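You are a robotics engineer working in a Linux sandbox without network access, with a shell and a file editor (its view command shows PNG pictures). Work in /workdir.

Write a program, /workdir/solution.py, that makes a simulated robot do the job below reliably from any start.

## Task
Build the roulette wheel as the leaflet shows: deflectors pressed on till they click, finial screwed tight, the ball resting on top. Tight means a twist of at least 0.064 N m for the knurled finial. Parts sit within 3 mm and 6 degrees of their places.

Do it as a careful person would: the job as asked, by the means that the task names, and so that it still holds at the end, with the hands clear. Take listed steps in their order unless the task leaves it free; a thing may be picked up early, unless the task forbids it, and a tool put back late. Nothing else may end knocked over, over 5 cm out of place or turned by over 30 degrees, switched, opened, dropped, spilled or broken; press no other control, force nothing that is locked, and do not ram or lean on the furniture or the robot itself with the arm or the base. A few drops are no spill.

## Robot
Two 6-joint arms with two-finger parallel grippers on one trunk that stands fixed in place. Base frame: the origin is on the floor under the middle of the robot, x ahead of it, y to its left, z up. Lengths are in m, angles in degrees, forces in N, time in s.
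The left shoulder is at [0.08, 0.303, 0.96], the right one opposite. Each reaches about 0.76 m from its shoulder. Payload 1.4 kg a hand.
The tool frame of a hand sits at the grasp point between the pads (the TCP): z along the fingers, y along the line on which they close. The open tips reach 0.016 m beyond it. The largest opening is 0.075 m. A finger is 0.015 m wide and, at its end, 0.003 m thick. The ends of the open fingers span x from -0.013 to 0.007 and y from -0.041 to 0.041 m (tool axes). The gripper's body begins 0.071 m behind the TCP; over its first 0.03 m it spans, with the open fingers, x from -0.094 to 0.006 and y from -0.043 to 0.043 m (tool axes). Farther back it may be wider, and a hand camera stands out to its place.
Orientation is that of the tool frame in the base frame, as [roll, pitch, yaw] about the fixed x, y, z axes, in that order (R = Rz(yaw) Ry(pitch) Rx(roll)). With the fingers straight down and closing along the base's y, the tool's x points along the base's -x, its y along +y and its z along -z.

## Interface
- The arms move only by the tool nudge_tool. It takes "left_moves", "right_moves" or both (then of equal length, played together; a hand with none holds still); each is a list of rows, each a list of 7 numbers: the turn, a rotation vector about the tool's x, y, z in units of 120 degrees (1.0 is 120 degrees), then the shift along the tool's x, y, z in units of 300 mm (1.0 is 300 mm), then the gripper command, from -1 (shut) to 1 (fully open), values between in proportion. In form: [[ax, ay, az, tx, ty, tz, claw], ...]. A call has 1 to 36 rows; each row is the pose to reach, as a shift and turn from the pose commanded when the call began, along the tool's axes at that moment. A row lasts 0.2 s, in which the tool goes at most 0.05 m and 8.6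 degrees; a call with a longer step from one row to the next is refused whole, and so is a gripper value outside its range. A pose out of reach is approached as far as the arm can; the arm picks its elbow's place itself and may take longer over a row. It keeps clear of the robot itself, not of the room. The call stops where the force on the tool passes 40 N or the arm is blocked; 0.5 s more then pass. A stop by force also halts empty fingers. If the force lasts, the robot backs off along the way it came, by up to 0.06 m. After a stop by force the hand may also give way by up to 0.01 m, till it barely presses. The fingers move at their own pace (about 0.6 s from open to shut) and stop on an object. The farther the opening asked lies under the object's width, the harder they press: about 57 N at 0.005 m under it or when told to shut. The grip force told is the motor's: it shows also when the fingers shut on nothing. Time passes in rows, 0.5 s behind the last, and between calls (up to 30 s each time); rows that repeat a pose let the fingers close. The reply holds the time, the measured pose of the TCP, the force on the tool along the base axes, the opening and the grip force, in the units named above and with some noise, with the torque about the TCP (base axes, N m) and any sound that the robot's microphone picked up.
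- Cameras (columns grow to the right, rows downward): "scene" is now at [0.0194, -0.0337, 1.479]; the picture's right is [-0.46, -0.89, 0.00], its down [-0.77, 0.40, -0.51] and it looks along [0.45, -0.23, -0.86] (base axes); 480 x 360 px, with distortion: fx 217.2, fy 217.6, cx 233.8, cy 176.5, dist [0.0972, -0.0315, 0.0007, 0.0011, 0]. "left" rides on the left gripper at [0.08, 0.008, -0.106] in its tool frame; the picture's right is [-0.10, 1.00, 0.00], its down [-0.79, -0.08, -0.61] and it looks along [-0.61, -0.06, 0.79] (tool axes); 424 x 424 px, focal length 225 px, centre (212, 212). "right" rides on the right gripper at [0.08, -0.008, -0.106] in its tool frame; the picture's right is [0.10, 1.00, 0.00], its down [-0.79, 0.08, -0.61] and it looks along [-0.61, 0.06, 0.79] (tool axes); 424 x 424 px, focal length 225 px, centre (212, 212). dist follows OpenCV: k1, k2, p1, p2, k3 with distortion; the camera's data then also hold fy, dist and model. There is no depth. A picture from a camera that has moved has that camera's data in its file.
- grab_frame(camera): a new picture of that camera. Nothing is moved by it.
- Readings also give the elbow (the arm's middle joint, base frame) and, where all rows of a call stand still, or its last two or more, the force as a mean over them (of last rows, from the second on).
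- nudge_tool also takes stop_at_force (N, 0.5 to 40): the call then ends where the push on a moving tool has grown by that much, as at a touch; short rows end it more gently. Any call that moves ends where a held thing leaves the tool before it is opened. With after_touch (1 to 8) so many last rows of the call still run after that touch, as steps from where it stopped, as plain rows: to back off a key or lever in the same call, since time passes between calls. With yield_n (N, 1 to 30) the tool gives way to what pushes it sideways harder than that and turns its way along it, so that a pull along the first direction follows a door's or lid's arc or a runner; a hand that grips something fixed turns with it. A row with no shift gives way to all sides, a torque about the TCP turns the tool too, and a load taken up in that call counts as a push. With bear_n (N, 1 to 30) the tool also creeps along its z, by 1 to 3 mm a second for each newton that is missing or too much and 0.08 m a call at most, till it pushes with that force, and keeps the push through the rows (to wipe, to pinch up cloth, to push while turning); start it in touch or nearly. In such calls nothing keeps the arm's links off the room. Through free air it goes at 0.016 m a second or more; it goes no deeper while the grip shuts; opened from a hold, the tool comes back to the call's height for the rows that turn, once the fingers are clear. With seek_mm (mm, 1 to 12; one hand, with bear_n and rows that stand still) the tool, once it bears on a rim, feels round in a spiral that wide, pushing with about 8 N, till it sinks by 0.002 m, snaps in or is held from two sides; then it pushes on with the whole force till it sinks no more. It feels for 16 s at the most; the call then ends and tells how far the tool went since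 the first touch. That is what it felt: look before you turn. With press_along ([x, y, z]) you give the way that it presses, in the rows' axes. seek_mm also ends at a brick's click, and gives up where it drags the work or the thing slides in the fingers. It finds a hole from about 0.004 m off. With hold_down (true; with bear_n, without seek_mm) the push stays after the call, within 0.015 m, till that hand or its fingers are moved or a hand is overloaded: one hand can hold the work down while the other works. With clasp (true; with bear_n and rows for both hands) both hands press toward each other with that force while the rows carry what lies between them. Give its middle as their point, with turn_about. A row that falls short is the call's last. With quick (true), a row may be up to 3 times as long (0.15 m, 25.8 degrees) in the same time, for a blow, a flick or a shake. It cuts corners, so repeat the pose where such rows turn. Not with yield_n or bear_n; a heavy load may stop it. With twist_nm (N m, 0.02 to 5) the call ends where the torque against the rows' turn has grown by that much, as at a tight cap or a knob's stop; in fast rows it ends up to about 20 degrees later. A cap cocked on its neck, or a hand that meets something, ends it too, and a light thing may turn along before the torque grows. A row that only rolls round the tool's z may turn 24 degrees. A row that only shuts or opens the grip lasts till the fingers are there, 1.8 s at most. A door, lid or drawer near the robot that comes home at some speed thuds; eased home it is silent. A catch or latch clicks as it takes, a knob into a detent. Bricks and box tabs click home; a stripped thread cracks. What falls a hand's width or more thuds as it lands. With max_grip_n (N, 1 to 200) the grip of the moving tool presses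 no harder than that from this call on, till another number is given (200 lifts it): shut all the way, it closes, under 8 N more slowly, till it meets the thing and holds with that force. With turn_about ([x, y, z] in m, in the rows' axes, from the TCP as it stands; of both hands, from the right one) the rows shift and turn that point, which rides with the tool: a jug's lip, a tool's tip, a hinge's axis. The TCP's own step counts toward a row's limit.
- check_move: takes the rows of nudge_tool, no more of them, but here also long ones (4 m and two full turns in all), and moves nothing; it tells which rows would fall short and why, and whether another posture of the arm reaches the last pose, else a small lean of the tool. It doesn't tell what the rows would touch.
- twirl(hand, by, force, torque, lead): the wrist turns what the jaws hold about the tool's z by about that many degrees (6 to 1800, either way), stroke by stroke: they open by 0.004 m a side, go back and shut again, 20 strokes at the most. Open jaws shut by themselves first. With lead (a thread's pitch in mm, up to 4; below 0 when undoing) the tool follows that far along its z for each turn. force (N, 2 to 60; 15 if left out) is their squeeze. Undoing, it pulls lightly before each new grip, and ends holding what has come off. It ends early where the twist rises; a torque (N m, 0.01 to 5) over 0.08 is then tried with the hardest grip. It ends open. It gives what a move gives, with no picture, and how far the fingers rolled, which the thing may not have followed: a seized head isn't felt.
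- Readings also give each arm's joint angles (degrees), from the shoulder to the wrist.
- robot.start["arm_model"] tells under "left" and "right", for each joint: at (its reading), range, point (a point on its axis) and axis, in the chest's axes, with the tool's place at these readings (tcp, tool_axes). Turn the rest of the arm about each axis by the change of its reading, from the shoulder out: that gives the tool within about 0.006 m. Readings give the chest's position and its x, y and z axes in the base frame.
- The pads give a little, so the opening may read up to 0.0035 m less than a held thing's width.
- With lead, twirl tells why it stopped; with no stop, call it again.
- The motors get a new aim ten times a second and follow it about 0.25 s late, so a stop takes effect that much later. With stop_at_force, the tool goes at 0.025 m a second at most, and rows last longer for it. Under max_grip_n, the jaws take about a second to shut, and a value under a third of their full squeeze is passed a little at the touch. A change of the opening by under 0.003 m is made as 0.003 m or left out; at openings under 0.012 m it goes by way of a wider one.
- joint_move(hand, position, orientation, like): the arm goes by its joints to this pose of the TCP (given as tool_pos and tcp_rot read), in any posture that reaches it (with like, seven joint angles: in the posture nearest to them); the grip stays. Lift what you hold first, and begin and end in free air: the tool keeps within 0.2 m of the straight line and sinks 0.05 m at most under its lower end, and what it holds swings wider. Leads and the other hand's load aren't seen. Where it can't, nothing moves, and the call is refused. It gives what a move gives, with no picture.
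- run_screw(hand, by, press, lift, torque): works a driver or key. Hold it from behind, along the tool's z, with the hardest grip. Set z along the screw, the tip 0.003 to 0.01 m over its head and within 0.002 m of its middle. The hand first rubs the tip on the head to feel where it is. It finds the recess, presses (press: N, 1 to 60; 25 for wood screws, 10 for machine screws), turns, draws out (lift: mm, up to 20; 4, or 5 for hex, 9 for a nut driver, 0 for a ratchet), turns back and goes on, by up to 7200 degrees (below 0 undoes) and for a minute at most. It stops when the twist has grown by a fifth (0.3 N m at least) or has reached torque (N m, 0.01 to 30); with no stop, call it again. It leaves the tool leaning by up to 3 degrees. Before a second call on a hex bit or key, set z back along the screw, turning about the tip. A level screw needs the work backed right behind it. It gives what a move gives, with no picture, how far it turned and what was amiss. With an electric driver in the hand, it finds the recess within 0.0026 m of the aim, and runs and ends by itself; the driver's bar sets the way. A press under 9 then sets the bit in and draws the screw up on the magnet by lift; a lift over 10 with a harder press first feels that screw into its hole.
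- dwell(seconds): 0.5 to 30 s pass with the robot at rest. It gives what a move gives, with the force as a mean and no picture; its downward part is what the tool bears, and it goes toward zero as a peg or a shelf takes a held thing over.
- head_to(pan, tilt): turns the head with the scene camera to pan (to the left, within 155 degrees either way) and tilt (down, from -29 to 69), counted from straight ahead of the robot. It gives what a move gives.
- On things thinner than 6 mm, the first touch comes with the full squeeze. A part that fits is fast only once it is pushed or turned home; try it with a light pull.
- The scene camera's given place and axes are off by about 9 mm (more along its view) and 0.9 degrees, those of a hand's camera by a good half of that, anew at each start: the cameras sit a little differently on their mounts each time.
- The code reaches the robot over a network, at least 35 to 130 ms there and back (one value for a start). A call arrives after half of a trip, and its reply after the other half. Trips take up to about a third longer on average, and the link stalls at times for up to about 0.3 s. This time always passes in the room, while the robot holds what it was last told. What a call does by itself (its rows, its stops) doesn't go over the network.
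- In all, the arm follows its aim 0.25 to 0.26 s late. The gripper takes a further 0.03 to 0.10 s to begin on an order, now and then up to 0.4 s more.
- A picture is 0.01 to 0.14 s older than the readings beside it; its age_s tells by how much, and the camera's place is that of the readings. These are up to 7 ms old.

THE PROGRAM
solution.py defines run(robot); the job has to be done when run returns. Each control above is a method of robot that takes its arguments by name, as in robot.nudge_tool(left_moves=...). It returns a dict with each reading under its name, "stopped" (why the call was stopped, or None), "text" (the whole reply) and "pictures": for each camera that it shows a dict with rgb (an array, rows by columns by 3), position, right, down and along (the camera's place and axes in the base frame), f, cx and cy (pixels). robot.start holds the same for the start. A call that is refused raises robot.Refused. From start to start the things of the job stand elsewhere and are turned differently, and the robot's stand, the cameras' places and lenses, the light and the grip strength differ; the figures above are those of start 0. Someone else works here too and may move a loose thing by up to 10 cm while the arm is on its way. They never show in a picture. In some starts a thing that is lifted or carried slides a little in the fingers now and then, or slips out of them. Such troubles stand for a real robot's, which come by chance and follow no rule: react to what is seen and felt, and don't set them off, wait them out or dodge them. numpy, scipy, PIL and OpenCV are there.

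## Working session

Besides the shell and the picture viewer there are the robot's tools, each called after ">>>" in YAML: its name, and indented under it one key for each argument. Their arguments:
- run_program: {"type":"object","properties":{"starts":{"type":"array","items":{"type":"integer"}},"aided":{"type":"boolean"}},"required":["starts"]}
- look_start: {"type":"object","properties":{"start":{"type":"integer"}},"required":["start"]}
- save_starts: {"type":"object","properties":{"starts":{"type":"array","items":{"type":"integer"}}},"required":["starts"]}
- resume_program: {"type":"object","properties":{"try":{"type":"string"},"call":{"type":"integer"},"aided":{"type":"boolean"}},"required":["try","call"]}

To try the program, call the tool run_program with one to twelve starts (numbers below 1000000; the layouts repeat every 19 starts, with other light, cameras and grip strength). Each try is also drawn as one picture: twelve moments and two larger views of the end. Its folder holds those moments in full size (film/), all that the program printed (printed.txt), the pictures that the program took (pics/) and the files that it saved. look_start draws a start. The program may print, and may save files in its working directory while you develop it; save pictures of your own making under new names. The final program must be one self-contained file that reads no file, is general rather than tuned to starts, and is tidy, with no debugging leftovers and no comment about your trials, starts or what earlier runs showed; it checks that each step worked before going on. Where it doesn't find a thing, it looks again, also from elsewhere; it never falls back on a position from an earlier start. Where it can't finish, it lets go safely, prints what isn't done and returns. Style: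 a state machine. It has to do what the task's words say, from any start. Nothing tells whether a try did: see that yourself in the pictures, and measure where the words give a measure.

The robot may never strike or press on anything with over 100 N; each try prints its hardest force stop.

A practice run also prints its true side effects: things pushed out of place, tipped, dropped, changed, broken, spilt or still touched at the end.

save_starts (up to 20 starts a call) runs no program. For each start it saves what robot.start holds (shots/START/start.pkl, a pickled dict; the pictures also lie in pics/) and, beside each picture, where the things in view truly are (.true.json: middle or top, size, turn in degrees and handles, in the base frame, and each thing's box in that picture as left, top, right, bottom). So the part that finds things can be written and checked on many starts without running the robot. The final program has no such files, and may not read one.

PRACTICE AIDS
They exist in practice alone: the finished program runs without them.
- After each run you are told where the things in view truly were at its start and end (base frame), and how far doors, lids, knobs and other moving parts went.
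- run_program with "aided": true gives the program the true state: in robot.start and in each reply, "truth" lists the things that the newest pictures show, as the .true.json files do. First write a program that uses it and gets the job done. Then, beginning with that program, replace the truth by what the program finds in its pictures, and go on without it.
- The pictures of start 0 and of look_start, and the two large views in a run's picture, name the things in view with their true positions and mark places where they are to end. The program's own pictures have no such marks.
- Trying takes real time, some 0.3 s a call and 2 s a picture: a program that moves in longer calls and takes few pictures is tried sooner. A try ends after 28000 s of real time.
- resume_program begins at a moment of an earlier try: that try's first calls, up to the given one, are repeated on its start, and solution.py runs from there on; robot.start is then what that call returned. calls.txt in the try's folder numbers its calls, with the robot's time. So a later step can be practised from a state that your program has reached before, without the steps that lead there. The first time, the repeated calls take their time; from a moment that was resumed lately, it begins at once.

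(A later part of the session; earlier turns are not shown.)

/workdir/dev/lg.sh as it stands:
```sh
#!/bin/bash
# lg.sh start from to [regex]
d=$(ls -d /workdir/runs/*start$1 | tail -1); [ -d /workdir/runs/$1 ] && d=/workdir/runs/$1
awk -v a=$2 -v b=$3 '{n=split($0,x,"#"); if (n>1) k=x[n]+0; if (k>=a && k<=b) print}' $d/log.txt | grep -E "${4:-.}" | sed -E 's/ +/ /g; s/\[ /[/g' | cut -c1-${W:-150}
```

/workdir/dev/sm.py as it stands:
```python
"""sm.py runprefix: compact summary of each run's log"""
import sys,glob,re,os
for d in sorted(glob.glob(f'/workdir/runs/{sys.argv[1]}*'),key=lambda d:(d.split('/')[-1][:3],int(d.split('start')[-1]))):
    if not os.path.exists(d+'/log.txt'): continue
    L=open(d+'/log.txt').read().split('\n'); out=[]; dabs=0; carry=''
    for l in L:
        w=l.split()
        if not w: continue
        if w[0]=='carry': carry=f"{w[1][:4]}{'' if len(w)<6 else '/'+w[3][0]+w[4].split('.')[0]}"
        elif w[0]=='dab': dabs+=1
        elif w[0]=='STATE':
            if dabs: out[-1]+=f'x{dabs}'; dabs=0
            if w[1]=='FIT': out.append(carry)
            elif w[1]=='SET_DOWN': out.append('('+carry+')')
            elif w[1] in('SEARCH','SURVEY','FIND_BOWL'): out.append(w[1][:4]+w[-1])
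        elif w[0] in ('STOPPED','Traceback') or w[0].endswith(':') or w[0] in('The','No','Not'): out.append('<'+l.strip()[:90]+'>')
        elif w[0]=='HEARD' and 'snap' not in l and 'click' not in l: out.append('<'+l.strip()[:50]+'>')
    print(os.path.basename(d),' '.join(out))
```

>>> run_program:
  starts: [0,5,8,11,15,1]
  aided: true

```text
start 0: the program ran to its end; ended at 720 s after 425 calls; force stops 4, the hardest at 134 N; side effects: rw bearing is still touched; rw bowl is still touched; picture: runs/037_start0/film.png
truly, at the start (base frame, m): roulette bowl middle [0.434, -0.383, 0.797], turned -90.0 degrees; white spacer middle [0.35, -0.636, 0.741], turned 166.0 degrees; ball bearing middle [0.315, -0.682, 0.74], turned -172.0 degrees; numbered wheel middle [0.505, -0.65, 0.752], turned -94.0 degrees; wooden cone middle [0.319, -0.162, 0.749], turned -94.0 degrees; brass turret middle [0.41, -0.05, 0.747], turned 104.0 degrees; cross handle middle [0.44, -0.15, 0.74], turned 177.0 degrees; red collar middle [0.562, -0.026, 0.738], turned -53.0 degrees; roulette ball middle [0.35, -0.57, 0.753], turned -119.0 degrees; knurled finial middle [0.581, -0.119, 0.747], turned -111.0 degrees; diamond deflector middle [0.468, -0.038, 0.74], turned 63.0 degrees; diamond deflector middle [0.504, 0.044, 0.74], turned 151.0 degrees; ball stand middle [0.35, -0.57, 0.741], turned -119.0 degrees; brown chip carrier middle [0.556, 0.67, 0.87], turned -60.0 degrees
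truly, at the end (base frame, m): roulette bowl middle [0.362, -0.665, 0.817], turned -145.0 degrees; white spacer middle [0.358, -0.664, 0.769], turned 149.0 degrees; ball bearing middle [0.36, -0.664, 0.795], turned -76.0 degrees; numbered wheel middle [0.511, -0.65, 0.752], turned -94.0 degrees; wooden cone middle [0.319, -0.162, 0.749], turned -94.0 degrees; brass turret middle [0.364, -0.008, 0.747], turned 131.0 degrees; cross handle middle [0.446, -0.106, 0.74], turned 166.0 degrees; knurled finial middle [0.605, -0.08, 0.747], turned -104.0 degrees; diamond deflector middle [0.276, -0.723, 0.818], turned -145.0 degrees; diamond deflector middle [0.42, -0.75, 0.804], turned 34.0 degrees; diamond deflector middle [0.303, -0.579, 0.818], turned 34.0 degrees; diamond deflector middle [0.447, -0.606, 0.803], turned -145.0 degrees
left ['bearing', 'wheel', 'cone', 'turret', 'cross', 'collar', 'finial', 'ball'] cpu 85

start 5: the program ran to its end; ended at 447 s after 243 calls; force stops 0; side effects: none; picture: runs/037_start5/film.png
truly, at the start (base frame, m): roulette bowl middle [0.373, -0.337, 0.797], turned -87.0 degrees; white spacer middle [0.316, -0.609, 0.741], turned 71.0 degrees; ball bearing middle [0.261, -0.614, 0.74], turned 134.0 degrees; numbered wheel middle [0.497, -0.67, 0.752], turned -27.0 degrees; wooden cone middle [0.412, -0.03, 0.749], turned 90.0 degrees; brass turret middle [0.321, -0.115, 0.747], turned 167.0 degrees; cross handle middle [0.449, 0.101, 0.74], turned 134.0 degrees; red collar middle [0.434, -0.157, 0.738], turned 50.0 degrees; roulette ball middle [0.325, -0.521, 0.753], turned -89.0 degrees; knurled finial middle [0.56, 0.004, 0.747], turned 81.0 degrees; diamond deflector middle [0.564, -0.089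, 0.74], turned -168.0 degrees; diamond deflector middle [0.558, -0.189, 0.74], turned -37.0 degrees; diamond deflector middle [0.617, -0.031, 0.74], turned 94.0 degrees; diamond deflector middle [0.558, -0.128, 0.74], turned 0.0 degrees; ball stand middle [0.325, -0.521, 0.741], turned -89.0 degrees; brown chip carrier middle [0.506, 0.72, 0.87], turned -60.0 degrees
truly, at the end (base frame, m): roulette bowl middle [0.373, -0.337, 0.797], turned -87.0 degrees; white spacer middle [0.316, -0.609, 0.741], turned 71.0 degrees; ball bearing middle [0.261, -0.614, 0.74], turned 134.0 degrees; numbered wheel middle [0.497, -0.67, 0.752], turned -27.0 degrees; wooden cone middle [0.412, -0.03, 0.749], turned 90.0 degrees; brass turret middle [0.321, -0.115, 0.747], turned 167.0 degrees; cross handle middle [0.449, 0.101, 0.74], turned 134.0 degrees; red collar middle [0.434, -0.157, 0.738], turned 50.0 degrees; roulette ball middle [0.325, -0.521, 0.753], turned -89.0 degrees; knurled finial middle [0.56, 0.004, 0.747], turned 81.0 degrees; diamond deflector middle [0.269, -0.343, 0.79], turned 94.0 degrees; diamond deflector middle [0.378, -0.441, 0.79], turned -87.0 degrees; diamond deflector middle [0.617, -0.031, 0.74], turned 94.0 degrees; diamond deflector middle [0.367, -0.233, 0.79], turned 92.0 degrees; ball stand middle [0.325, -0.521, 0.741], turned -89.0 degrees
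left ['deflector', 'spacer', 'bearing', 'wheel', 'cone', 'turret', 'cross', 'collar', 'finial', 'ball'] cpu 74

start 8: the program ran to its end; ended at 795 s after 462 calls; force stops 8, the hardest at 129 N; side effects: rw bearing is still touched; rw bowl is still touched; picture: runs/037_start8/film.png
truly, at the start (base frame, m): roulette bowl middle [0.425, -0.33, 0.797], turned -90.0 degrees; white spacer middle [0.314, -0.624, 0.741], turned 161.0 degrees; ball bearing middle [0.322, -0.503, 0.74], turned 180.0 degrees; numbered wheel middle [0.526, -0.684, 0.752], turned -3.0 degrees; wooden cone middle [0.364, -0.064, 0.749], turned -120.0 degrees; brass turret middle [0.505, 0.145, 0.754], turned -130.0 degrees; cross handle middle [0.482, 0.142, 0.74], turned -163.0 degrees; red collar middle [0.551, -0.038, 0.738], turned 138.0 degrees; roulette ball middle [0.374, -0.513, 0.753], turned -61.0 degrees; knurled finial middle [0.464, -0.119, 0.747], turned -117.0 degrees; diamond deflector middle [0.548, -0.084, 0.74], turned -164.0 degrees; diamond deflector middle [0.507, 0.007, 0.74], turned -85.0 degrees; ball stand middle [0.374, -0.513, 0.741], turned -61.0 degrees; roulette leaflet middle [0.738, -0.345, 0.868], turned -86.0 degrees
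truly, at the end (base frame, m): roulette bowl middle [0.349, -0.17, 0.808], turned 35.0 degrees; white spacer middle [0.343, -0.171, 0.761], turned -77.0 degrees; ball bearing middle [0.348, -0.17, 0.801], turned -103.0 degrees; numbered wheel middle [0.545, -0.7, 0.752], turned 2.0 degrees; wooden cone middle [0.356, -0.017, 0.749], turned -131.0 degrees; brass turret middle [0.467, -0.062, 0.747], turned 177.0 degrees; cross handle middle [0.482, 0.142, 0.74], turned -163.0 degrees; red collar middle [0.551, -0.038, 0.738], turned 138.0 degrees; knurled finial middle [0.48, -0.11, 0.747], turned -129.0 degrees; diamond deflector middle [0.433, -0.111, 0.791], turned -144.0 degrees; diamond deflector middle [0.407, -0.256, 0.797], turned -146.0 degrees; diamond deflector middle [0.29, -0.084, 0.807], turned 33.0 degrees; diamond deflector middle [0.263, -0.229, 0.814], turned 35.0 degrees; roulette leaflet middle [0.738, -0.345, 0.868], turned -86.0 degrees
left ['bearing', 'wheel', 'cone', 'turret', 'cross', 'collar', 'finial', 'ball'] cpu 100

start 11: the program ran to its end; ended at 905 s after 522 calls; force stops 1, the hardest at 40 N; side effects: none; picture: runs/037_start11/film.png
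truly, at the start (base frame, m): roulette bowl middle [0.375, -0.33, 0.797], turned -90.0 degrees; white spacer middle [0.281, -0.501, 0.741], turned -170.0 degrees; ball bearing middle [0.271, -0.556, 0.74], turned -18.0 degrees; numbered wheel middle [0.467, -0.676, 0.752], turned -174.0 degrees; wooden cone middle [0.386, -0.095, 0.756], turned -162.0 degrees; brass turret middle [0.542, -0.062, 0.752], turned 176.0 degrees; cross handle middle [0.509, -0.111, 0.741], turned -78.0 degrees; red collar middle [0.421, 0.001, 0.738], turned -93.0 degrees; roulette ball middle [0.334, -0.535, 0.753], turned -101.0 degrees; knurled finial middle [0.346, 0.056, 0.747], turned -32.0 degrees; diamond deflector middle [0.511, -0.014, 0.74], turned -155.0 degrees; diamond deflector middle [0.47, 0.117, 0.74], turned -30.0 degrees; diamond deflector middle [0.443, 0.039, 0.74], turned 10.0 degrees; ball stand middle [0.334, -0.535, 0.741], turned -101.0 degrees; brown chip carrier middle [0.506, 0.72, 0.87], turned -60.0 degrees
truly, at the end (base frame, m): roulette bowl middle [0.375, -0.33, 0.797], turned -90.0 degrees; white spacer middle [0.375, -0.33, 0.749], turned -164.0 degrees; ball bearing middle [0.271, -0.556, 0.74], turned -18.0 degrees; numbered wheel middle [0.467, -0.676, 0.752], turned -174.0 degrees; wooden cone middle [0.405, -0.076, 0.749], turned -160.0 degrees; brass turret middle [0.346, -0.601, 0.747], turned 81.0 degrees; cross handle middle [0.509, -0.111, 0.74], turned -78.0 degrees; red collar middle [0.421, 0.001, 0.738], turned -93.0 degrees; roulette ball middle [0.334, -0.535, 0.753], turned -101.0 degrees; knurled finial middle [0.346, 0.056, 0.747], turned -32.0 degrees; diamond deflector middle [0.375, -0.434, 0.79], turned 91.0 degrees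; diamond deflector middle [0.271, -0.33, 0.79], turned 91.0 degrees; diamond deflector middle [0.375, -0.226, 0.79], turned 89.0 degrees; diamond deflector middle [0.479, -0.33, 0.79], turned -90.0 degrees; ball stand middle [0.334, -0.535, 0.741], turned -101.0 degrees
left ['spacer', 'bearing', 'wheel', 'cone', 'turret', 'cross', 'collar', 'finial', 'ball'] cpu 155

start 15: the program ran to its end; ended at 790 s after 494 calls; force stops 0; side effects: none; picture: runs/037_start15/film.png
truly, at the start (base frame, m): roulette bowl middle [0.375, -0.38, 0.797], turned -90.0 degrees; white spacer middle [0.338, -0.559, 0.741], turned -76.0 degrees; ball bearing middle [0.298, -0.679, 0.74], turned -31.0 degrees; numbered wheel middle [0.444, -0.718, 0.752], turned -169.0 degrees; wooden cone middle [0.325, -0.126, 0.749], turned -59.0 degrees; brass turret middle [0.523, -0.015, 0.747], turned 5.0 degrees; cross handle middle [0.514, -0.181, 0.74], turned -100.0 degrees; red collar middle [0.407, 0.037, 0.738], turned 24.0 degrees; roulette ball middle [0.295, -0.596, 0.753], turned -97.0 degrees; knurled finial middle [0.551, -0.179, 0.748], turned -53.0 degrees; diamond deflector middle [0.575, -0.087, 0.74], turned 179.0 degrees; diamond deflector middle [0.44, -0.081, 0.74], turned 49.0 degrees; diamond deflector middle [0.352, 0.048, 0.74], turned -29.0 degrees; ball stand middle [0.295, -0.596, 0.741], turned -97.0 degrees; brown chip carrier middle [0.506, 0.67, 0.87], turned -60.0 degrees; roulette leaflet middle [0.673, -0.481, 0.868], turned -85.0 degrees
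truly, at the end (base frame, m): roulette bowl middle [0.388, -0.387, 0.797], turned -88.0 degrees; white spacer middle [0.338, -0.559, 0.741], turned -76.0 degrees; ball bearing middle [0.298, -0.679, 0.74], turned -31.0 degrees; numbered wheel middle [0.444, -0.718, 0.752], turned -169.0 degrees; wooden cone middle [0.325, -0.126, 0.749], turned -59.0 degrees; brass turret middle [0.523, -0.015, 0.747], turned 5.0 degrees; cross handle middle [0.523, -0.192, 0.74], turned -69.0 degrees; red collar middle [0.407, 0.037, 0.738], turned 24.0 degrees; roulette ball middle [0.295, -0.596, 0.753], turned -97.0 degrees; knurled finial middle [0.428, -0.009, 0.747], turned -133.0 degrees; diamond deflector middle [0.284, -0.391, 0.79], turned 92.0 degrees; diamond deflector middle [0.391, -0.491, 0.79], turned -89.0 degrees; diamond deflector middle [0.384, -0.283, 0.79], turned -88.0 degrees; diamond deflector middle [0.492, -0.384, 0.79], turned -88.0 degrees; ball stand middle [0.295, -0.596, 0.741], turned -97.0 degrees
left ['deflector', 'spacer', 'bearing', 'wheel', 'cone', 'turret', 'cross', 'collar', 'finial', 'ball'] cpu 98

start 1: the program ran to its end; ended at 652 s after 407 calls; force stops 5, the hardest at 130 N; side effects: none; picture: runs/037_start1/film.png
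truly, at the start (base frame, m): roulette bowl middle [0.393, -0.383, 0.797], turned -93.0 degrees; white spacer middle [0.325, -0.644, 0.741], turned -124.0 degrees; numbered wheel middle [0.45, -0.681, 0.752], turned -89.0 degrees; wooden cone middle [0.556, -0.096, 0.755], turned 133.0 degrees; brass turret middle [0.492, 0.017, 0.747], turned -102.0 degrees; cross handle middle [0.532, -0.16, 0.741], turned -102.0 degrees; red collar middle [0.507, 0.053, 0.738], turned 150.0 degrees; roulette ball middle [0.262, -0.577, 0.753], turned -104.0 degrees; knurled finial middle [0.385, -0.049, 0.747], turned -178.0 degrees; diamond deflector middle [0.459, -0.181, 0.74], turned -84.0 degrees; diamond deflector middle [0.411, -0.189, 0.74], turned -124.0 degrees; diamond deflector middle [0.393, 0.051, 0.74], turned 53.0 degrees; diamond deflector middle [0.374, -0.143, 0.74], turned 102.0 degrees; ball stand middle [0.262, -0.577, 0.741], turned -104.0 degrees; price card middle [0.528, 0.625, 0.96], turned -62.0 degrees; brown chip carrier middle [0.506, 0.67, 0.87], turned -60.0 degrees
truly, at the end (base frame, m): roulette bowl middle [0.433, -0.558, 0.801], turned -146.0 degrees; white spacer middle [0.434, -0.56, 0.753], turned -136.0 degrees; ball bearing middle [0.266, -0.501, 0.74], turned 124.0 degrees; numbered wheel middle [0.501, -0.695, 0.752], turned -88.0 degrees; wooden cone middle [0.571, -0.265, 0.749], turned 99.0 degrees; brass turret middle [0.492, 0.017, 0.747], turned -102.0 degrees; cross handle middle [0.532, -0.16, 0.74], turned -103.0 degrees; red collar middle [0.507, 0.053, 0.738], turned 150.0 degrees; roulette ball middle [0.262, -0.567, 0.753], turned 29.0 degrees; knurled finial middle [0.385, -0.049, 0.747], turned -178.0 degrees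; diamond deflector middle [0.374, -0.473, 0.789], turned 35.0 degrees; diamond deflector middle [0.519, -0.5, 0.795], turned -146.0 degrees; diamond deflector middle [0.491, -0.644, 0.8], turned -146.0 degrees; diamond deflector middle [0.347, -0.617, 0.795], turned -147.0 degrees; ball stand middle [0.262, -0.567, 0.741], turned -100.0 degrees; price card middle [0.528, 0.625, 0.96], turned -62.0 degrees
left ['bearing', 'wheel', 'cone', 'turret', 'cross', 'collar', 'finial', 'ball'] cpu 74
```

```bash
cd /workdir && python3 dev/sm.py 037
```

```text
037_start0 FIND#4 SURV#14 defl/r9x1 defl/r17x1 (defl/l9) defl/r1x2 <PICK: the deflector does not show under the hand> <The deflector is not where it seemed to be.> SEAR#216 defl/r53x3 spac/r5x1 bear/r5 <FIT: the bearing sticks on the spindle>x1 bear/r5 <FIT: the bowl is not where it was> (bear/r5) <STOPPED stopped in row 4 (right hand): the force on the tool passed its limit at 134 N ( c> <SET_DOWN: something is in the way of the right hand> (bear/r5) <SET_DOWN: something is in the way of the right hand> (bear/r5) <SET_DOWN: something is in the way of the right hand> (bear/r5) <STOPPED stopped in row 6 (right hand): the force on the tool passed its limit at 49 N (t c> <STOPPED stopped in row 6 (right hand): the force on the tool passed its limit at 51 N (t c> <SET_DOWN: something is in the way of the right hand> (bear/r5) <STOPPED stopped in row 6 (right hand): the force on the tool passed its limit at 41 N (t c> <SET_DOWN: something is in the way of the right hand> (bear/r5) <SET_DOWN: something is in the way of the right hand> (bear/r5) <SET_DOWN: something is in the way of the right hand> <FINISH: something is in the way of the right hand> <Not done: bearing, wheel, cone, turret, cross, collar, finial, ball>
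037_start1 FIND#4 SURV#14 (cone/r21) SEAR#85 defl/r1x1 defl/r9x1 defl/r1x1 defl/r9x3 spac/r5x1 bear/r5 <FIT: the bearing sticks on the spindle>x1 bear/r5 <FIT: the bowl is not where it was> (bear/r5) <STOPPED stopped in row 6 (right hand): the force on the tool passed its limit at 42 N (t c> <STOPPED stopped in row 12 (right hand): the force on the tool passed its limit at 43 N ( c> <SET_DOWN: something is in the way of the right hand> (bear/r5) <STOPPED stopped in row 6 (right hand): the force on the tool passed its limit at 43 N (t c> <STOPPED stopped in row 12 (right hand): the force on the tool passed its limit at 42 N ( c> <SET_DOWN: something is in the way of the right hand> (bear/r5) <STOPPED stopped in row 9 (right hand): the force on the tool passed its limit at 130 N ( c> <SET_DOWN: something is in the way of the right hand> (bear/r5) FIND#382 <FIND_BOWL: the bowl is not where it seemed to be> FIND#389 <FIND_BOWL: the bowl is not where it seemed to be> FIND#395 <FIND_BOWL: the bowl is not where it seemed to be> FIND#401 <FIND_BOWL: the bowl is not where it seemed to be> <Not done: bearing, wheel, cone, turret, cross, collar, finial, ball>
037_start5 FIND#4 SURV#14 defl/r13x1 defl/r17x1 defl/r21x1 SEAR#153 SURV#153 SEAR#180 SURV#180 SEAR#213 SURV#213 SEAR#242 <Not done: deflector, spacer, bearing, wheel, cone, turret, cross, collar, finial, ball>
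037_start8 FIND#4 SURV#14 (turr/l25) SEAR#97 defl/r17x1 defl/r-3x3 (defl/r21) defl/r1x1 (defl/r17) defl/r1x2 spac/r5x1 bear/r5 <FIT: the bearing sticks on the spindle>x1 bear/r5 <FIT: the bowl is not where it was> (bear/r5) <STOPPED stopped in row 6 (right hand): the force on the tool passed its limit at 129 N ( c> <SET_DOWN: something is in the way of the right hand> (bear/r5) <STOPPED stopped in row 6 (right hand): the arm was blocked (hand on something outside);  c> <SET_DOWN: something is in the way of the right hand> (bear/r5) <SET_DOWN: something is in the way of the right hand> (bear/r5) <STOPPED stopped in row 4 (right hand): the force on the tool passed its limit at 43 N (t c> <SET_DOWN: something is in the way of the right hand> (bear/r5) <STOPPED stopped in row 4 (right hand): the force on the tool passed its limit at 42 N (t c> <STOPPED stopped in row 15 (right hand): the force on the tool passed its limit at 41 N ( c> <SET_DOWN: something is in the way of the right hand> (bear/r5) <STOPPED stopped in row 9 (right hand): the arm was blocked (hand on something outside);  c> <STOPPED stopped in row 21 (right hand): the arm was blocked (hand on something outside); c> <SET_DOWN: something is in the way of the right hand> (bear/r5) <STOPPED stopped in row 8 (right hand): the force on the tool passed its limit at 41 N (t c> <STOPPED stopped in row 12 (right hand): the force on the tool passed its limit at 42 N ( c> <SET_DOWN: something is in the way of the right hand> <STOPPED stopped in row 8 (right hand): the force on the tool passed its limit at 43 N (t c> <STOPPED stopped in row 11 (right hand): the force on the tool passed its limit at 42 N ( c> <FINISH: something is in the way of the right hand> <Not done: bearing, wheel, cone, turret, cross, collar, finial,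 ball>
037_start11 FIND#4 SURV#14 (cone/r5) <SET_DOWN: the cone did not get down to the table> (cone/r5) SEAR#94 (turr/r37) SEAR#122 <PICK: the deflector does not show under the hand> <The deflector is not where it seemed to be.> SEAR#135 defl/r17x1 defl/r9x2 (defl/l1) defl/r1x1 (defl/l1) defl/r1x1 spac/r1x1 <VERIFY: the spacer is not at its seat> <PICK: no free way for the hand> <STOPPED stopped in row 5 (right hand): the force on the tool passed its limit at 40 N (t c> <PICK: something is in the way of the right hand> <PICK: something is in the way of the right hand> <The spacer is not where it seemed to be.> SEAR#398 SEAR#398 SURV#398 SEAR#441 SURV#441 SEAR#483 SURV#483 SEAR#521 <Not done: spacer, bearing, wheel, cone, turret, cross, collar, finial, ball>
037_start15 FIND#4 SURV#14 (fini/r105) SEAR#89 (fini/l-35) SEAR#122 defl/r1x1 defl/r1x2 defl/r-3x1 defl/r17 <FIT: the deflector did not go on>x11 <STOPPED stopped in row 10 (right hand): the held thing left the tool; the commanded pose c> (defl/r17) <SET_DOWN: the deflector slipped out of the fingers> SEAR#399 SEAR#403 SURV#403 SEAR#437 SURV#437 SEAR#461 SURV#461 SEAR#493 <Not done: deflector, spacer, bearing, wheel, cone, turret, cross, collar, finial, ball>
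```

```bash
cd /workdir && W=170 dev/lg.sh 0 255 345 | head -120
```

```text
held 0.56 42 [0.59 0.04 0.15 0.02 0.17 -0.27] #263
see bowl 1.30 58 0.70 [-0.19 0.05 0.29 -0.06 0.07 0.04] #263
dab 2 [-0.1 -1.68 1.23] [0. 0. 0.] [0.7 0.2 1.5] #263
rests [-0.1 -1.68 1.23] #263
lower 0.00 [0.21 -1.11 -0.86] [1.7 1.2 9. ] None #264
 HEARD snap call 265
lower 0.00 [-0.18 0.26 -3.18] [0.4 -0.5 12.6] snap None #265
STATE VERIFY 10 428.40 cpu 61 #268
see bowl 1.44 75 1.77 [-1.04 -0.73 0.14 -0.08 0.24 -0. ] #269
height deflector 0.79 0.00 #269
 TRUTH diamond deflector [104. 1. 55.] yaw 1.0 tilt 0
 TRUTH diamond deflector [-1. 104. 55.] yaw 180.0 tilt 0
 TRUTH diamond deflector [1. -104. 55.] yaw 180.0 tilt 0
STATE CHOOSE 9 428.40 cpu 62 #269
carry spacer 0.27 right 5.00 seat [0. 0. 0.01] #269
STATE INSPECT 9 428.40 cpu 63 #269
see spacer 1.47 78 1.47 [-0.91 0.16 3.66 -0.43 -0.3 -0.04] #272
see bearing 1.05 122 2.42 [0.05 1.2 3.12 -1.14 0.25 0. ] #272
see ball 1.64 27 0.28 [-0.21 0.06 1.6 -0.16 0.07 0. ] #272
STATE CHOOSE 9 434.70 cpu 63 #272
carry spacer 0.27 right 5.00 seat [0. 0. 0.01] #272
STATE PICK 9 434.70 cpu 64 #272
see spacer 1.50 83 0.89 [-0.09 0.35 2.26 -0.34 -0.38 0. ] #275
settled [0.46 -0.6 2.28 -0.24 -0.6 0.08] #276
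see spacer 1.48 97 2.99 [-0.38 -0.17 1.76 -0.61 -0.79 -0.04] #277
settled [-1.01 0.33 0.38 -0.08 0.08 -0.3 ] #278
see spacer 1.39 106 5.03 [-0.43 0.93 -0.46 -0.52 -0.24 0.02] #279
settled [-0.51 -0.44 -0.61 -0.04 0.15 -0.04] #280
see spacer 1.24 108 2.46 [-0.05 0.58 -0.02 -0.25 -0.49 0.02] #281
gripped 21.00 56.90 [0.68 0.94 -0.17 -0.17 -0.01 0.06] #282
STATE FIT 9 448.00 cpu 65 #283
held 1.28 60 [-0.06 0.01 -0.02 -0. 0.63 0. ] #287
see bowl 1.44 134 3.02 [-1.08 -0.52 0.01 -0.09 0.01 0.17] #287
aligned 128.00 [-0.4 -0.35 -0.53 0. 0.35 0.01] #288
held 1.20 60 [-0.07 0.02 -0.02 -0. 0.63 0. ] #289
see bowl 1.55 126 0.93 [0.01 -0.08 0.2 -0.02 -0.13 -0.01] #289
held 1.27 60 [-0.18 0.02 -0.06 -0.01 0.52 0.01] #293
see bowl 1.55 129 1.84 [-0.19 0.14 0.18 0.03 -0.14 -0. ] #293
dab 0 [-1.57 0.48 109.54] [0. 0. 0.] [-0.6 -0.6 -0.3] #293
rests [-1.57 0.48 109.54] #293
held 1.29 61 [-0.19 0.04 -0.08 -0.01 0.51 0.01] #294
see bowl 1.58 130 8.38 [0.34 -0.07 0.93 -0.01 -0.22 -0.01] #294
aligned 110.00 [-0.11 0.33 -0.54 0.02 0.2 -0.09] #298
wriggle 98.00 [2.38 -1.49 103.55] [0.3 -1.2 3.2] #299
lower 108.55 [0.36 -0.6 108.81] [-1.9 -0.1 0.1] snap None #300
held 1.19 60 [-0.29 0.02 -0.08 -0.02 0.39 0.04] #301
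see bowl 1.54 126 1.45 [-0.25 -0.34 -0.23 -0.04 -0.07 -0.06] #301
aligned 110.00 [-0.23 0.31 -0.35 -0.09 -0.22 -0.09] #302
wriggle 98.00 [-0.04 0.17 97.48] [-0.4 0.3 -0.2] #303
lower 85.48 [0.34 0.08 86.19] [3.2 -0.8 0.9] snap None #304
lower 74.19 [0.23 0.01 75.32] [-0.2 -0.3 0. ] snap None #305
lower 63.32 [-0.25 0.18 63.78] [-2.6 0.6 0.7] snap None #306
lower 51.78 [0.15 -0.51 52.9 ] [-3.4 1.5 0.7] snap None #307
lower 40.90 [0.11 -0.62 41.73] [-1.2 0.3 0.8] snap None #308
lower 31.50 [0.25 -0.11 33.44] [-0.4 -0.5 0.3] snap None #309
STATE VERIFY 9 489.40 cpu 67 #312
see bowl 1.51 135 2.16 [-0.46 -0.5 0.44 -0.06 -0.1 0.05] #313
height spacer 1.27 4.00 #313
see bowl 1.47 150 0.92 [0.01 -0.66 0.04 0.03 -0.09 -0.07] #315
height spacer 1.26 2.50 #315
see bowl 1.51 153 1.03 [-0.38 0.15 -0.25 -0.03 0.01 0.17] #317
height spacer 1.37 1.50 #317
 TRUTH white spacer [0. 0. 14.] yaw -65.0 tilt 0
STATE CHOOSE 8 496.40 cpu 68 #317
carry bearing 0.38 right 5.00 seat [0. 0. 0.02] #317
STATE INSPECT 8 496.40 cpu 69 #317
see bearing 1.05 127 1.67 [-0.62 0.85 3.35 -0.38 -0.49 -0.01] #320
STATE CHOOSE 8 502.10 cpu 69 #320
carry bearing 0.38 right 5.00 seat [0. 0. 0.02] #320
STATE PICK 8 502.10 cpu 70 #320
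see bearing 1.17 138 1.71 [1.13 0.51 1.99 -0.86 -0.03 0.04] #323
settled [-0.21 -0.1 1.19 -0.07 -0.17 -0.14] #324
see bearing 1.30 163 1.97 [0.43 0.63 1.92 -0.62 -0.17 -0. ] #325
settled [-0.46 0.24 -0.03 0.11 0.01 -0.13] #326
see bearing 1.30 175 1.61 [0.26 0.39 0.71 -0.63 0.51 0.01] #327
settled [-0.11 0.62 -0.33 -0.05 -0.13 -0.01] #331
see bearing 1.29 178 2.11 [-0.44 -0.16 0.16 -0.47 0.33 -0.03] #332
gripped 28.80 56.80 [-0.27 -0.43 1.07 0.04 -0.1 0.01] #333
STATE FIT 8 518.50 cpu 71 #334
held 0.90 132 [0.53 -0.05 0.14 -0.01 0.42 0.01] #338
see bowl 1.46 128 1.31 [-0.89 -0.51 -0.05 -0.07 0.01 -0.01] #338
aligned 116.00 [-0.23 0.22 1.68 -0.25 -0.1 0.17] #339
held 0.91 132 [0.54 -0.04 0.14 -0.02 0.4 0.03] #340
see bowl 1.53 124 0.82 [-0.17 0.25 0.07 -0.01 -0.08 0.01] #340
held 0.83 128 [-0.03 -0.16 -0.02 0.12 -0.23 -0.14] #344
see bowl 1.58 129 2.32 [-0.07 0.69 -0.02 0.07 -0.1 0.04] #344
dab 0 [-2.28 -1.21 97.33] [0. 0. 0.] [-0.5 0.2 -0.8] #344
rests [-2.28 -1.21 97.33] #344
held 0.83 126 [-0.02 -0.14 -0.02 0.1 -0.2 -0.12] #345
see bowl 1.58 129 0.99 [-0.06 0.14 0. 0.02 -0.1 -0. ] #345
```

```bash
cd /workdir && W=170 dev/lg.sh 0 345 395 | head -90; echo; W=170 dev/lg.sh 8 280 400 'aligned|wriggle|lower|dab|STATE|height|carry' | head -90
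```

```text
held 0.83 126 [-0.02 -0.14 -0.02 0.1 -0.2 -0.12] #345
see bowl 1.58 129 0.99 [-0.06 0.14 0. 0.02 -0.1 -0. ] #345
aligned 98.00 [0.34 0.03 0.74 -0.15 -0.09 -0.02] #350
wriggle 86.00 [-0.09 -0.18 88.63] [-0.4 -0.2 1.5] #351
lower 76.63 [-0.22 -0.67 87.87] [1.3 0.8 7.2] snap None #352
wriggle 79.87 [-0.03 -0.45 87.65] [-2.8 0.1 5.3] #353
lower 92.65 [-0.39 -0.22 88.47] [-2. 0.1 -4.1] snap None #354
lower 76.47 [-0.07 -0.46 87.74] [-2.3 1.4 3.2] snap None #355
wriggle 79.74 [-0.03 -0.37 87.54] [-1.3 0.9 3.5] #356
lower 92.54 [-0.39 0.08 88.76] [0.5 -1.3 -4.2] snap None #357
lower 76.76 [0.21 -0.13 87.38] [0.3 -0.4 5.9] snap None #358
wriggle 79.38 [0.02 -0.43 87.16] [-2.2 0.2 5. ] #359
lower 92.16 [-0.51 -0.32 87.97] [-1.8 -0.1 -4.1] snap None #360
lower 75.97 [-0.21 -0.47 86.91] [-2.7 0.3 4.4] snap None #361
wriggle 78.91 [-0.16 -0.04 86.75] [-1.4 -0.1 4.3] #362
lower 91.75 [-0.55 -0.03 87.88] [-0.7 0.8 -3.5] snap None #363
lower 75.88 [-0.26 -0.51 86.48] [-1.8 0.9 4.8] snap None #364
wriggle 78.48 [-0.26 -0.57 86.44] [-2.1 0.6 3.8] #365
lower 91.44 [-0.21 -0.49 87.67] [1.6 -0.9 -3.5] snap None #366
lower 75.67 [-0.15 -0.53 86.35] [-1.7 0.3 3.5] snap None #367
wriggle 78.35 [-0.15 0.08 86.46] [-1.6 0.2 3.4] #368
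lower 91.46 [-1.37 0.41 87.49] [-4.4 0.6 -4.6] snap None #369
lower 75.49 [0.08 0.02 85.91] [-0.3 -1.3 5.3] snap None #370
wriggle 77.91 [-0.11 -0.57 85.58] [-0.6 -0.4 4.3] #371
lower 90.58 [-0.31 -0.47 86.38] [-2.5 0.8 -3.1] snap None #372
lower 74.38 [0.03 -0.1 85.33] [-3.4 0.4 4.7] snap None #373
wriggle 77.33 [0. -0.51 85.55] [0. 0. 5.1] #374
lower 90.55 [-0.5 -0.07 86.76] [-2.1 0.7 -5.9] snap None #375
FIT: the bearing sticks on the spindle
STATE RECOVER 8 621.10 cpu 73 #375
STATE CHOOSE 8 623.10 cpu 73 #376
carry bearing 0.18 right 5.00 seat [0. 0. 0.02] #376
STATE FIT 8 623.10 cpu 74 #376
held 0.83 128 [0.07 -0.09 -0.01 0.03 -0.07 -0.04] #378
see bowl 0.24 138 2.83 [-2.03 0.53 -0.09 0.06 0.25 0.01] #378
FIT: the bowl is not where it was
STATE RECOVER 8 624.70 cpu 74 #378
STATE CHOOSE 8 626.80 cpu 74 #379
carry bearing 1.04 right 5.00 table [0.52 -0.2 0.73] #379
STATE SET_DOWN 8 626.80 cpu 75 #379
held 0.80 129 [0.45 0. 0.08 -0.09 0.35 0.11] #380
 STOPPED stopped in row 4 (right hand): the force on the tool passed its limit at 134 N ( call 384
blocked [62.36 23.83 18.51] [-3.4 -10.3 25.7] #385
SET_DOWN: something is in the way of the right hand
STATE RECOVER 8 637.50 cpu 75 #385
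STATE CHOOSE 8 641.30 cpu 75 #386
carry bearing 0.93 right 5.00 table [0.47 -0.08 0.73] #386
STATE SET_DOWN 8 641.30 cpu 76 #386
held 0.53 127 [-0.1 -0.09 -0.04 -0.1 0.34 0.12] #387
blocked [32.57 28.48 27.21] [-6.9 -3.5 22.3] #391
SET_DOWN: something is in the way of the right hand
STATE RECOVER 8 649.40 cpu 77 #391
STATE CHOOSE 8 653.60 cpu 77 #392
carry bearing 0.94 right 5.00 table [0.5 -0.14 0.73] #392
STATE SET_DOWN 8 653.60 cpu 78 #392
held 0.49 127 [-0.02 -0.07 -0.03 -0.17 0.09 0.19] #393

STATE FIT 10 471.10 cpu 75 #286
aligned 18.00 [0.14 -0.24 0.84 -0.05 -0.23 -0.03] #291
dab 0 [0.13 -1.01 5.62] [0. -0. 0.] [-1.8 -0.4 3.1] #298
lower 0.00 [-0.32 -0.91 4.93] [-2.1 0.4 10.4] None #299
lower 0.00 [-0.61 -0.89 4.14] [-0.2 0.4 16.6] None #300
lower 0.00 [-1.16 -0.6 2.82] [-0.7 0.4 24.2] None #301
lower 11.00 [-0.72 -1.36 11.04] [-2.6 -0.1 0.3] None #302
dab 1 [-0.13 0.68 0.8 ] [-0. 0. 0.] [-1.3 0.8 -0.8] #310
lower 0.00 [0.21 1.28 -0.55] [2. 0.3 8.2] snap None #311
STATE VERIFY 10 510.00 cpu 77 #314
height deflector 0.52 -0.50 #315
STATE CHOOSE 9 510.00 cpu 77 #315
carry spacer 0.36 right 5.00 seat [0. 0. 0.01] #315
STATE INSPECT 9 510.00 cpu 78 #315
STATE CHOOSE 9 516.40 cpu 78 #317
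carry spacer 0.37 right 5.00 seat [0. 0. 0.01] #317
STATE PICK 9 516.40 cpu 79 #317
STATE FIT 9 532.70 cpu 80 #331
aligned 128.00 [-1.04 -0.12 0.19 -0.04 0. 0.08] #336
dab 0 [-1.47 0.36 110.11] [0. 0. 0.] [-0.2 -0.6 0.6] #341
aligned 110.00 [-0.09 -0.28 -0.31 0.02 0.1 0.06] #343
wriggle 98.00 [0.6 -0.87 98.82] [2.5 0.5 1. ] #344
lower 86.82 [0.67 -0.88 88.28] [2.1 0.4 0.2] snap None #345
lower 76.28 [1.06 -0.91 77.16] [-0.6 0.5 0.5] snap None #346
lower 65.16 [0.8 -0.67 66.01] [-0.1 0.5 0.6] snap None #347
lower 54.01 [0.5 -0.68 55.73] [0.2 -1. 0.8] snap None #348
lower 43.73 [0.25 -0.66 45.31] [0.6 0. 0.3] snap None #349
lower 33.31 [0.48 -0.68 34.89] [-0.9 0.1 0.2] snap None #350
STATE VERIFY 9 561.30 cpu 81 #353
height spacer 1.27 0.50 #354
STATE CHOOSE 8 561.30 cpu 82 #354
carry bearing 0.27 right 5.00 seat [0. 0. 0.02] #354
STATE INSPECT 8 561.30 cpu 83 #354
STATE CHOOSE 8 567.00 cpu 83 #358
carry bearing 0.27 right 5.00 seat [0. 0. 0.02] #358
STATE PICK 8 567.00 cpu 84 #358
STATE FIT 8 581.30 cpu 85 #371
aligned 116.00 [0.72 0.04 -0.48 0.02 0.02 -0.03] #376
dab 0 [-1.39 0.45 97.63] [0. 0. 0.] [-1.1 -0.3 -0.3] #384
aligned 98.00 [-0.44 -0.13 -0.63 0.04 0.14 0.05] #387
wriggle 86.00 [0.37 0.17 89.83] [-0.8 -0.2 2.6] #388
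lower 77.83 [0.48 0.17 88.92] [-0.9 0.8 6. ] snap None #389
wriggle 80.92 [0.46 -0.49 87.61] [-0.5 1.5 4.3] #390
lower 92.61 [0.09 -0.26 88.39] [-5.3 0.8 -5.6] snap None #391
lower 76.39 [0.53 -0.45 87.4 ] [-2.2 1. 4. ] snap None #392
wriggle 79.40 [0.56 -0.14 87.34] [-1. 0.1 3.9] #393
lower 92.34 [-0.14 -0.03 88.03] [-1.7 0.6 -4.9] snap None #394
lower 76.03 [0.7 0.08 87.4 ] [2.1 -0.8 5.2] snap None #395
wriggle 79.40 [0.52 -0.28 87.11] [-1.9 -0.4 4. ] #396
lower 92.11 [0.04 -0.36 87.6 ] [-2.8 0.3 -5.5] snap None #397
lower 75.60 [0.55 -0.05 86.66] [-2.5 1. 4.2] snap None #398
wriggle 78.66 [0.53 -0.07 84.45] [-0.7 0.9 2.2] #399
lower 72.45 [0.74 -0.11 84.25] [-0.8 -0.1 5.1] snap None #400
```

```bash
cd /workdir && for d in runs/036* runs/035* runs/034* runs/033*; do echo $d; awk '/^carry/{n=$2} n=="bearing" && /^(lower|dab|aligned|FIT|wriggle)/{print}' $d/log.txt | sed -E 's/ +/ /g; s/\[ /[/g' | cut -c1-110 | head -12; done 2>/dev/null | head -120; diff <(sed -n '/def slide_on/,/def stroke_ends/p' dev/bak/s036/k_fitting.py) /dev/null
```

```text
runs/036_start0
aligned 116.00 [-0.22 -0.74 0.64 0.07 -0.24 0.03] #321
dab 0 [-2.13 0.5 95.25] [0. 0. 0.] [-4.2 1.4 0.1] #325
lower 75.25 [0.39 -0. 83.25] [1.7 -0.8 4.4] snap None #326
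lower 61.95 [0.19 0.06 80.95] [-1.9 1.1 8.8] snap None #328
lower 59.87 [0.43 0.66 79.78] [-0.2 -0.6 10.7] snap None #330
runs/036_start11
aligned 116.00 [-0.51 -0.45 -1.69 -0.12 0.16 -0.14] #351
dab 0 [-2.11 1.29 95.82] [0. 0. 0.] [-0.3 0.5 -0.4] #355
lower 75.82 [-0.56 -0.36 76.14] [0.5 0.8 0.4] snap None #356
lower 56.14 [-0.52 -0.29 56.72] [-0.4 0.1 -0.1] snap None #357
lower 36.72 [-0.27 0.05 37.31] [0. 0.3 0.5] snap None #358
lower 19.50 [-0.19 0.05 20.47] [-0.4 0.4 2.3] snap None #359
runs/036_start14
aligned 116.00 [-0.39 -0.2 -0.18 0.12 0.19 -0.07] #330
dab 0 [-0.84 0.2 99.4 ] [0. 0. 0.] [0.2 1. 0.4] #339
lower 79.40 [-0.15 -0.28 78.72] [-0.6 -0.5 -0.6] snap None #340
lower 58.72 [-0.35 -0.04 59.17] [-0.2 0.1 0.3] snap None #341
lower 39.17 [-0.06 -0.03 39.25] [-0.2 0.2 -0.7] snap None #342
lower 19.50 [0.05 -0. 20.31] [-0.9 -0.9 2.2] snap None #343
runs/036_start15
aligned 116.00 [0.34 0.05 0.18 0.13 0.25 -0.11] #270
dab 0 [-3.16 0.75 94.4 ] [0. 0. 0.] [-1.1 1.3 -0.6] #274
lower 74.40 [-0.54 0.1 74.62] [-0.2 -0.1 0.5] snap None #275
lower 54.62 [-0.28 0. 54.45] [0.3 -0.7 0.7] snap None #276
lower 34.45 [0.05 -0.37 34.33] [0.9 -0.1 -0.4] snap None #277
lower 19.50 [0.1 -0.62 21.44] [0.8 0.3 2.2] snap None #278
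runs/036_start5
aligned 116.00 [0.06 -0.32 -0.39 -0.21 -0.15 0.22] #359
dab 0 [-2.78 0.08 98.75] [0. 0. 0.] [0.2 0.8 -0.5] #367
lower 78.75 [-0.95 0.2 81.13] [-0.2 -0.6 -0.6] snap None #368
lower 61.13 [-0.85 0.07 64.39] [-0.5 0.7 -0.3] snap None #369
lower 44.39 [-0.83 0.11 49.42] [-0.3 -0.8 -0.4] snap None #370
lower 26.56 [-1.05 -0.22 32.31] [-0.5 -0.2 0.3] snap None #372
lower 19.50 [-0.87 0.07 26.32] [0.1 -0.1 0. ] snap None #374
runs/036_start8
runs/035_start0
runs/035_start1
runs/035_start12
runs/035_start14
runs/035_start18
runs/035_start5
runs/034_start15
runs/033_start8
1,14d0
<     def slide_on(self, carry):
<         """Slides a ring down the spindle, as far as the hand can go."""
<         kind, aside = carry.part.kind, 0.0
<         self.engage(carry)
<         while self.offset(carry)[2] > kind.drop + 2.5 * MM:
<             before = self.offset(carry)[2]
<             target = max(before - 0.02, kind.drop - 4 * MM)
<             if self.lower(carry, target, aside) > max(target + 4 * MM, kind.drop + 2.5 * MM):
<                 if self.feel(carry, 3 * MM) > before - 2 * MM:
<                     break
<                 aside = self.offset(carry) * [1, 1, 0]
<         self.withdraw(carry)
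< 
<     def stroke_ends(self, carry):
```

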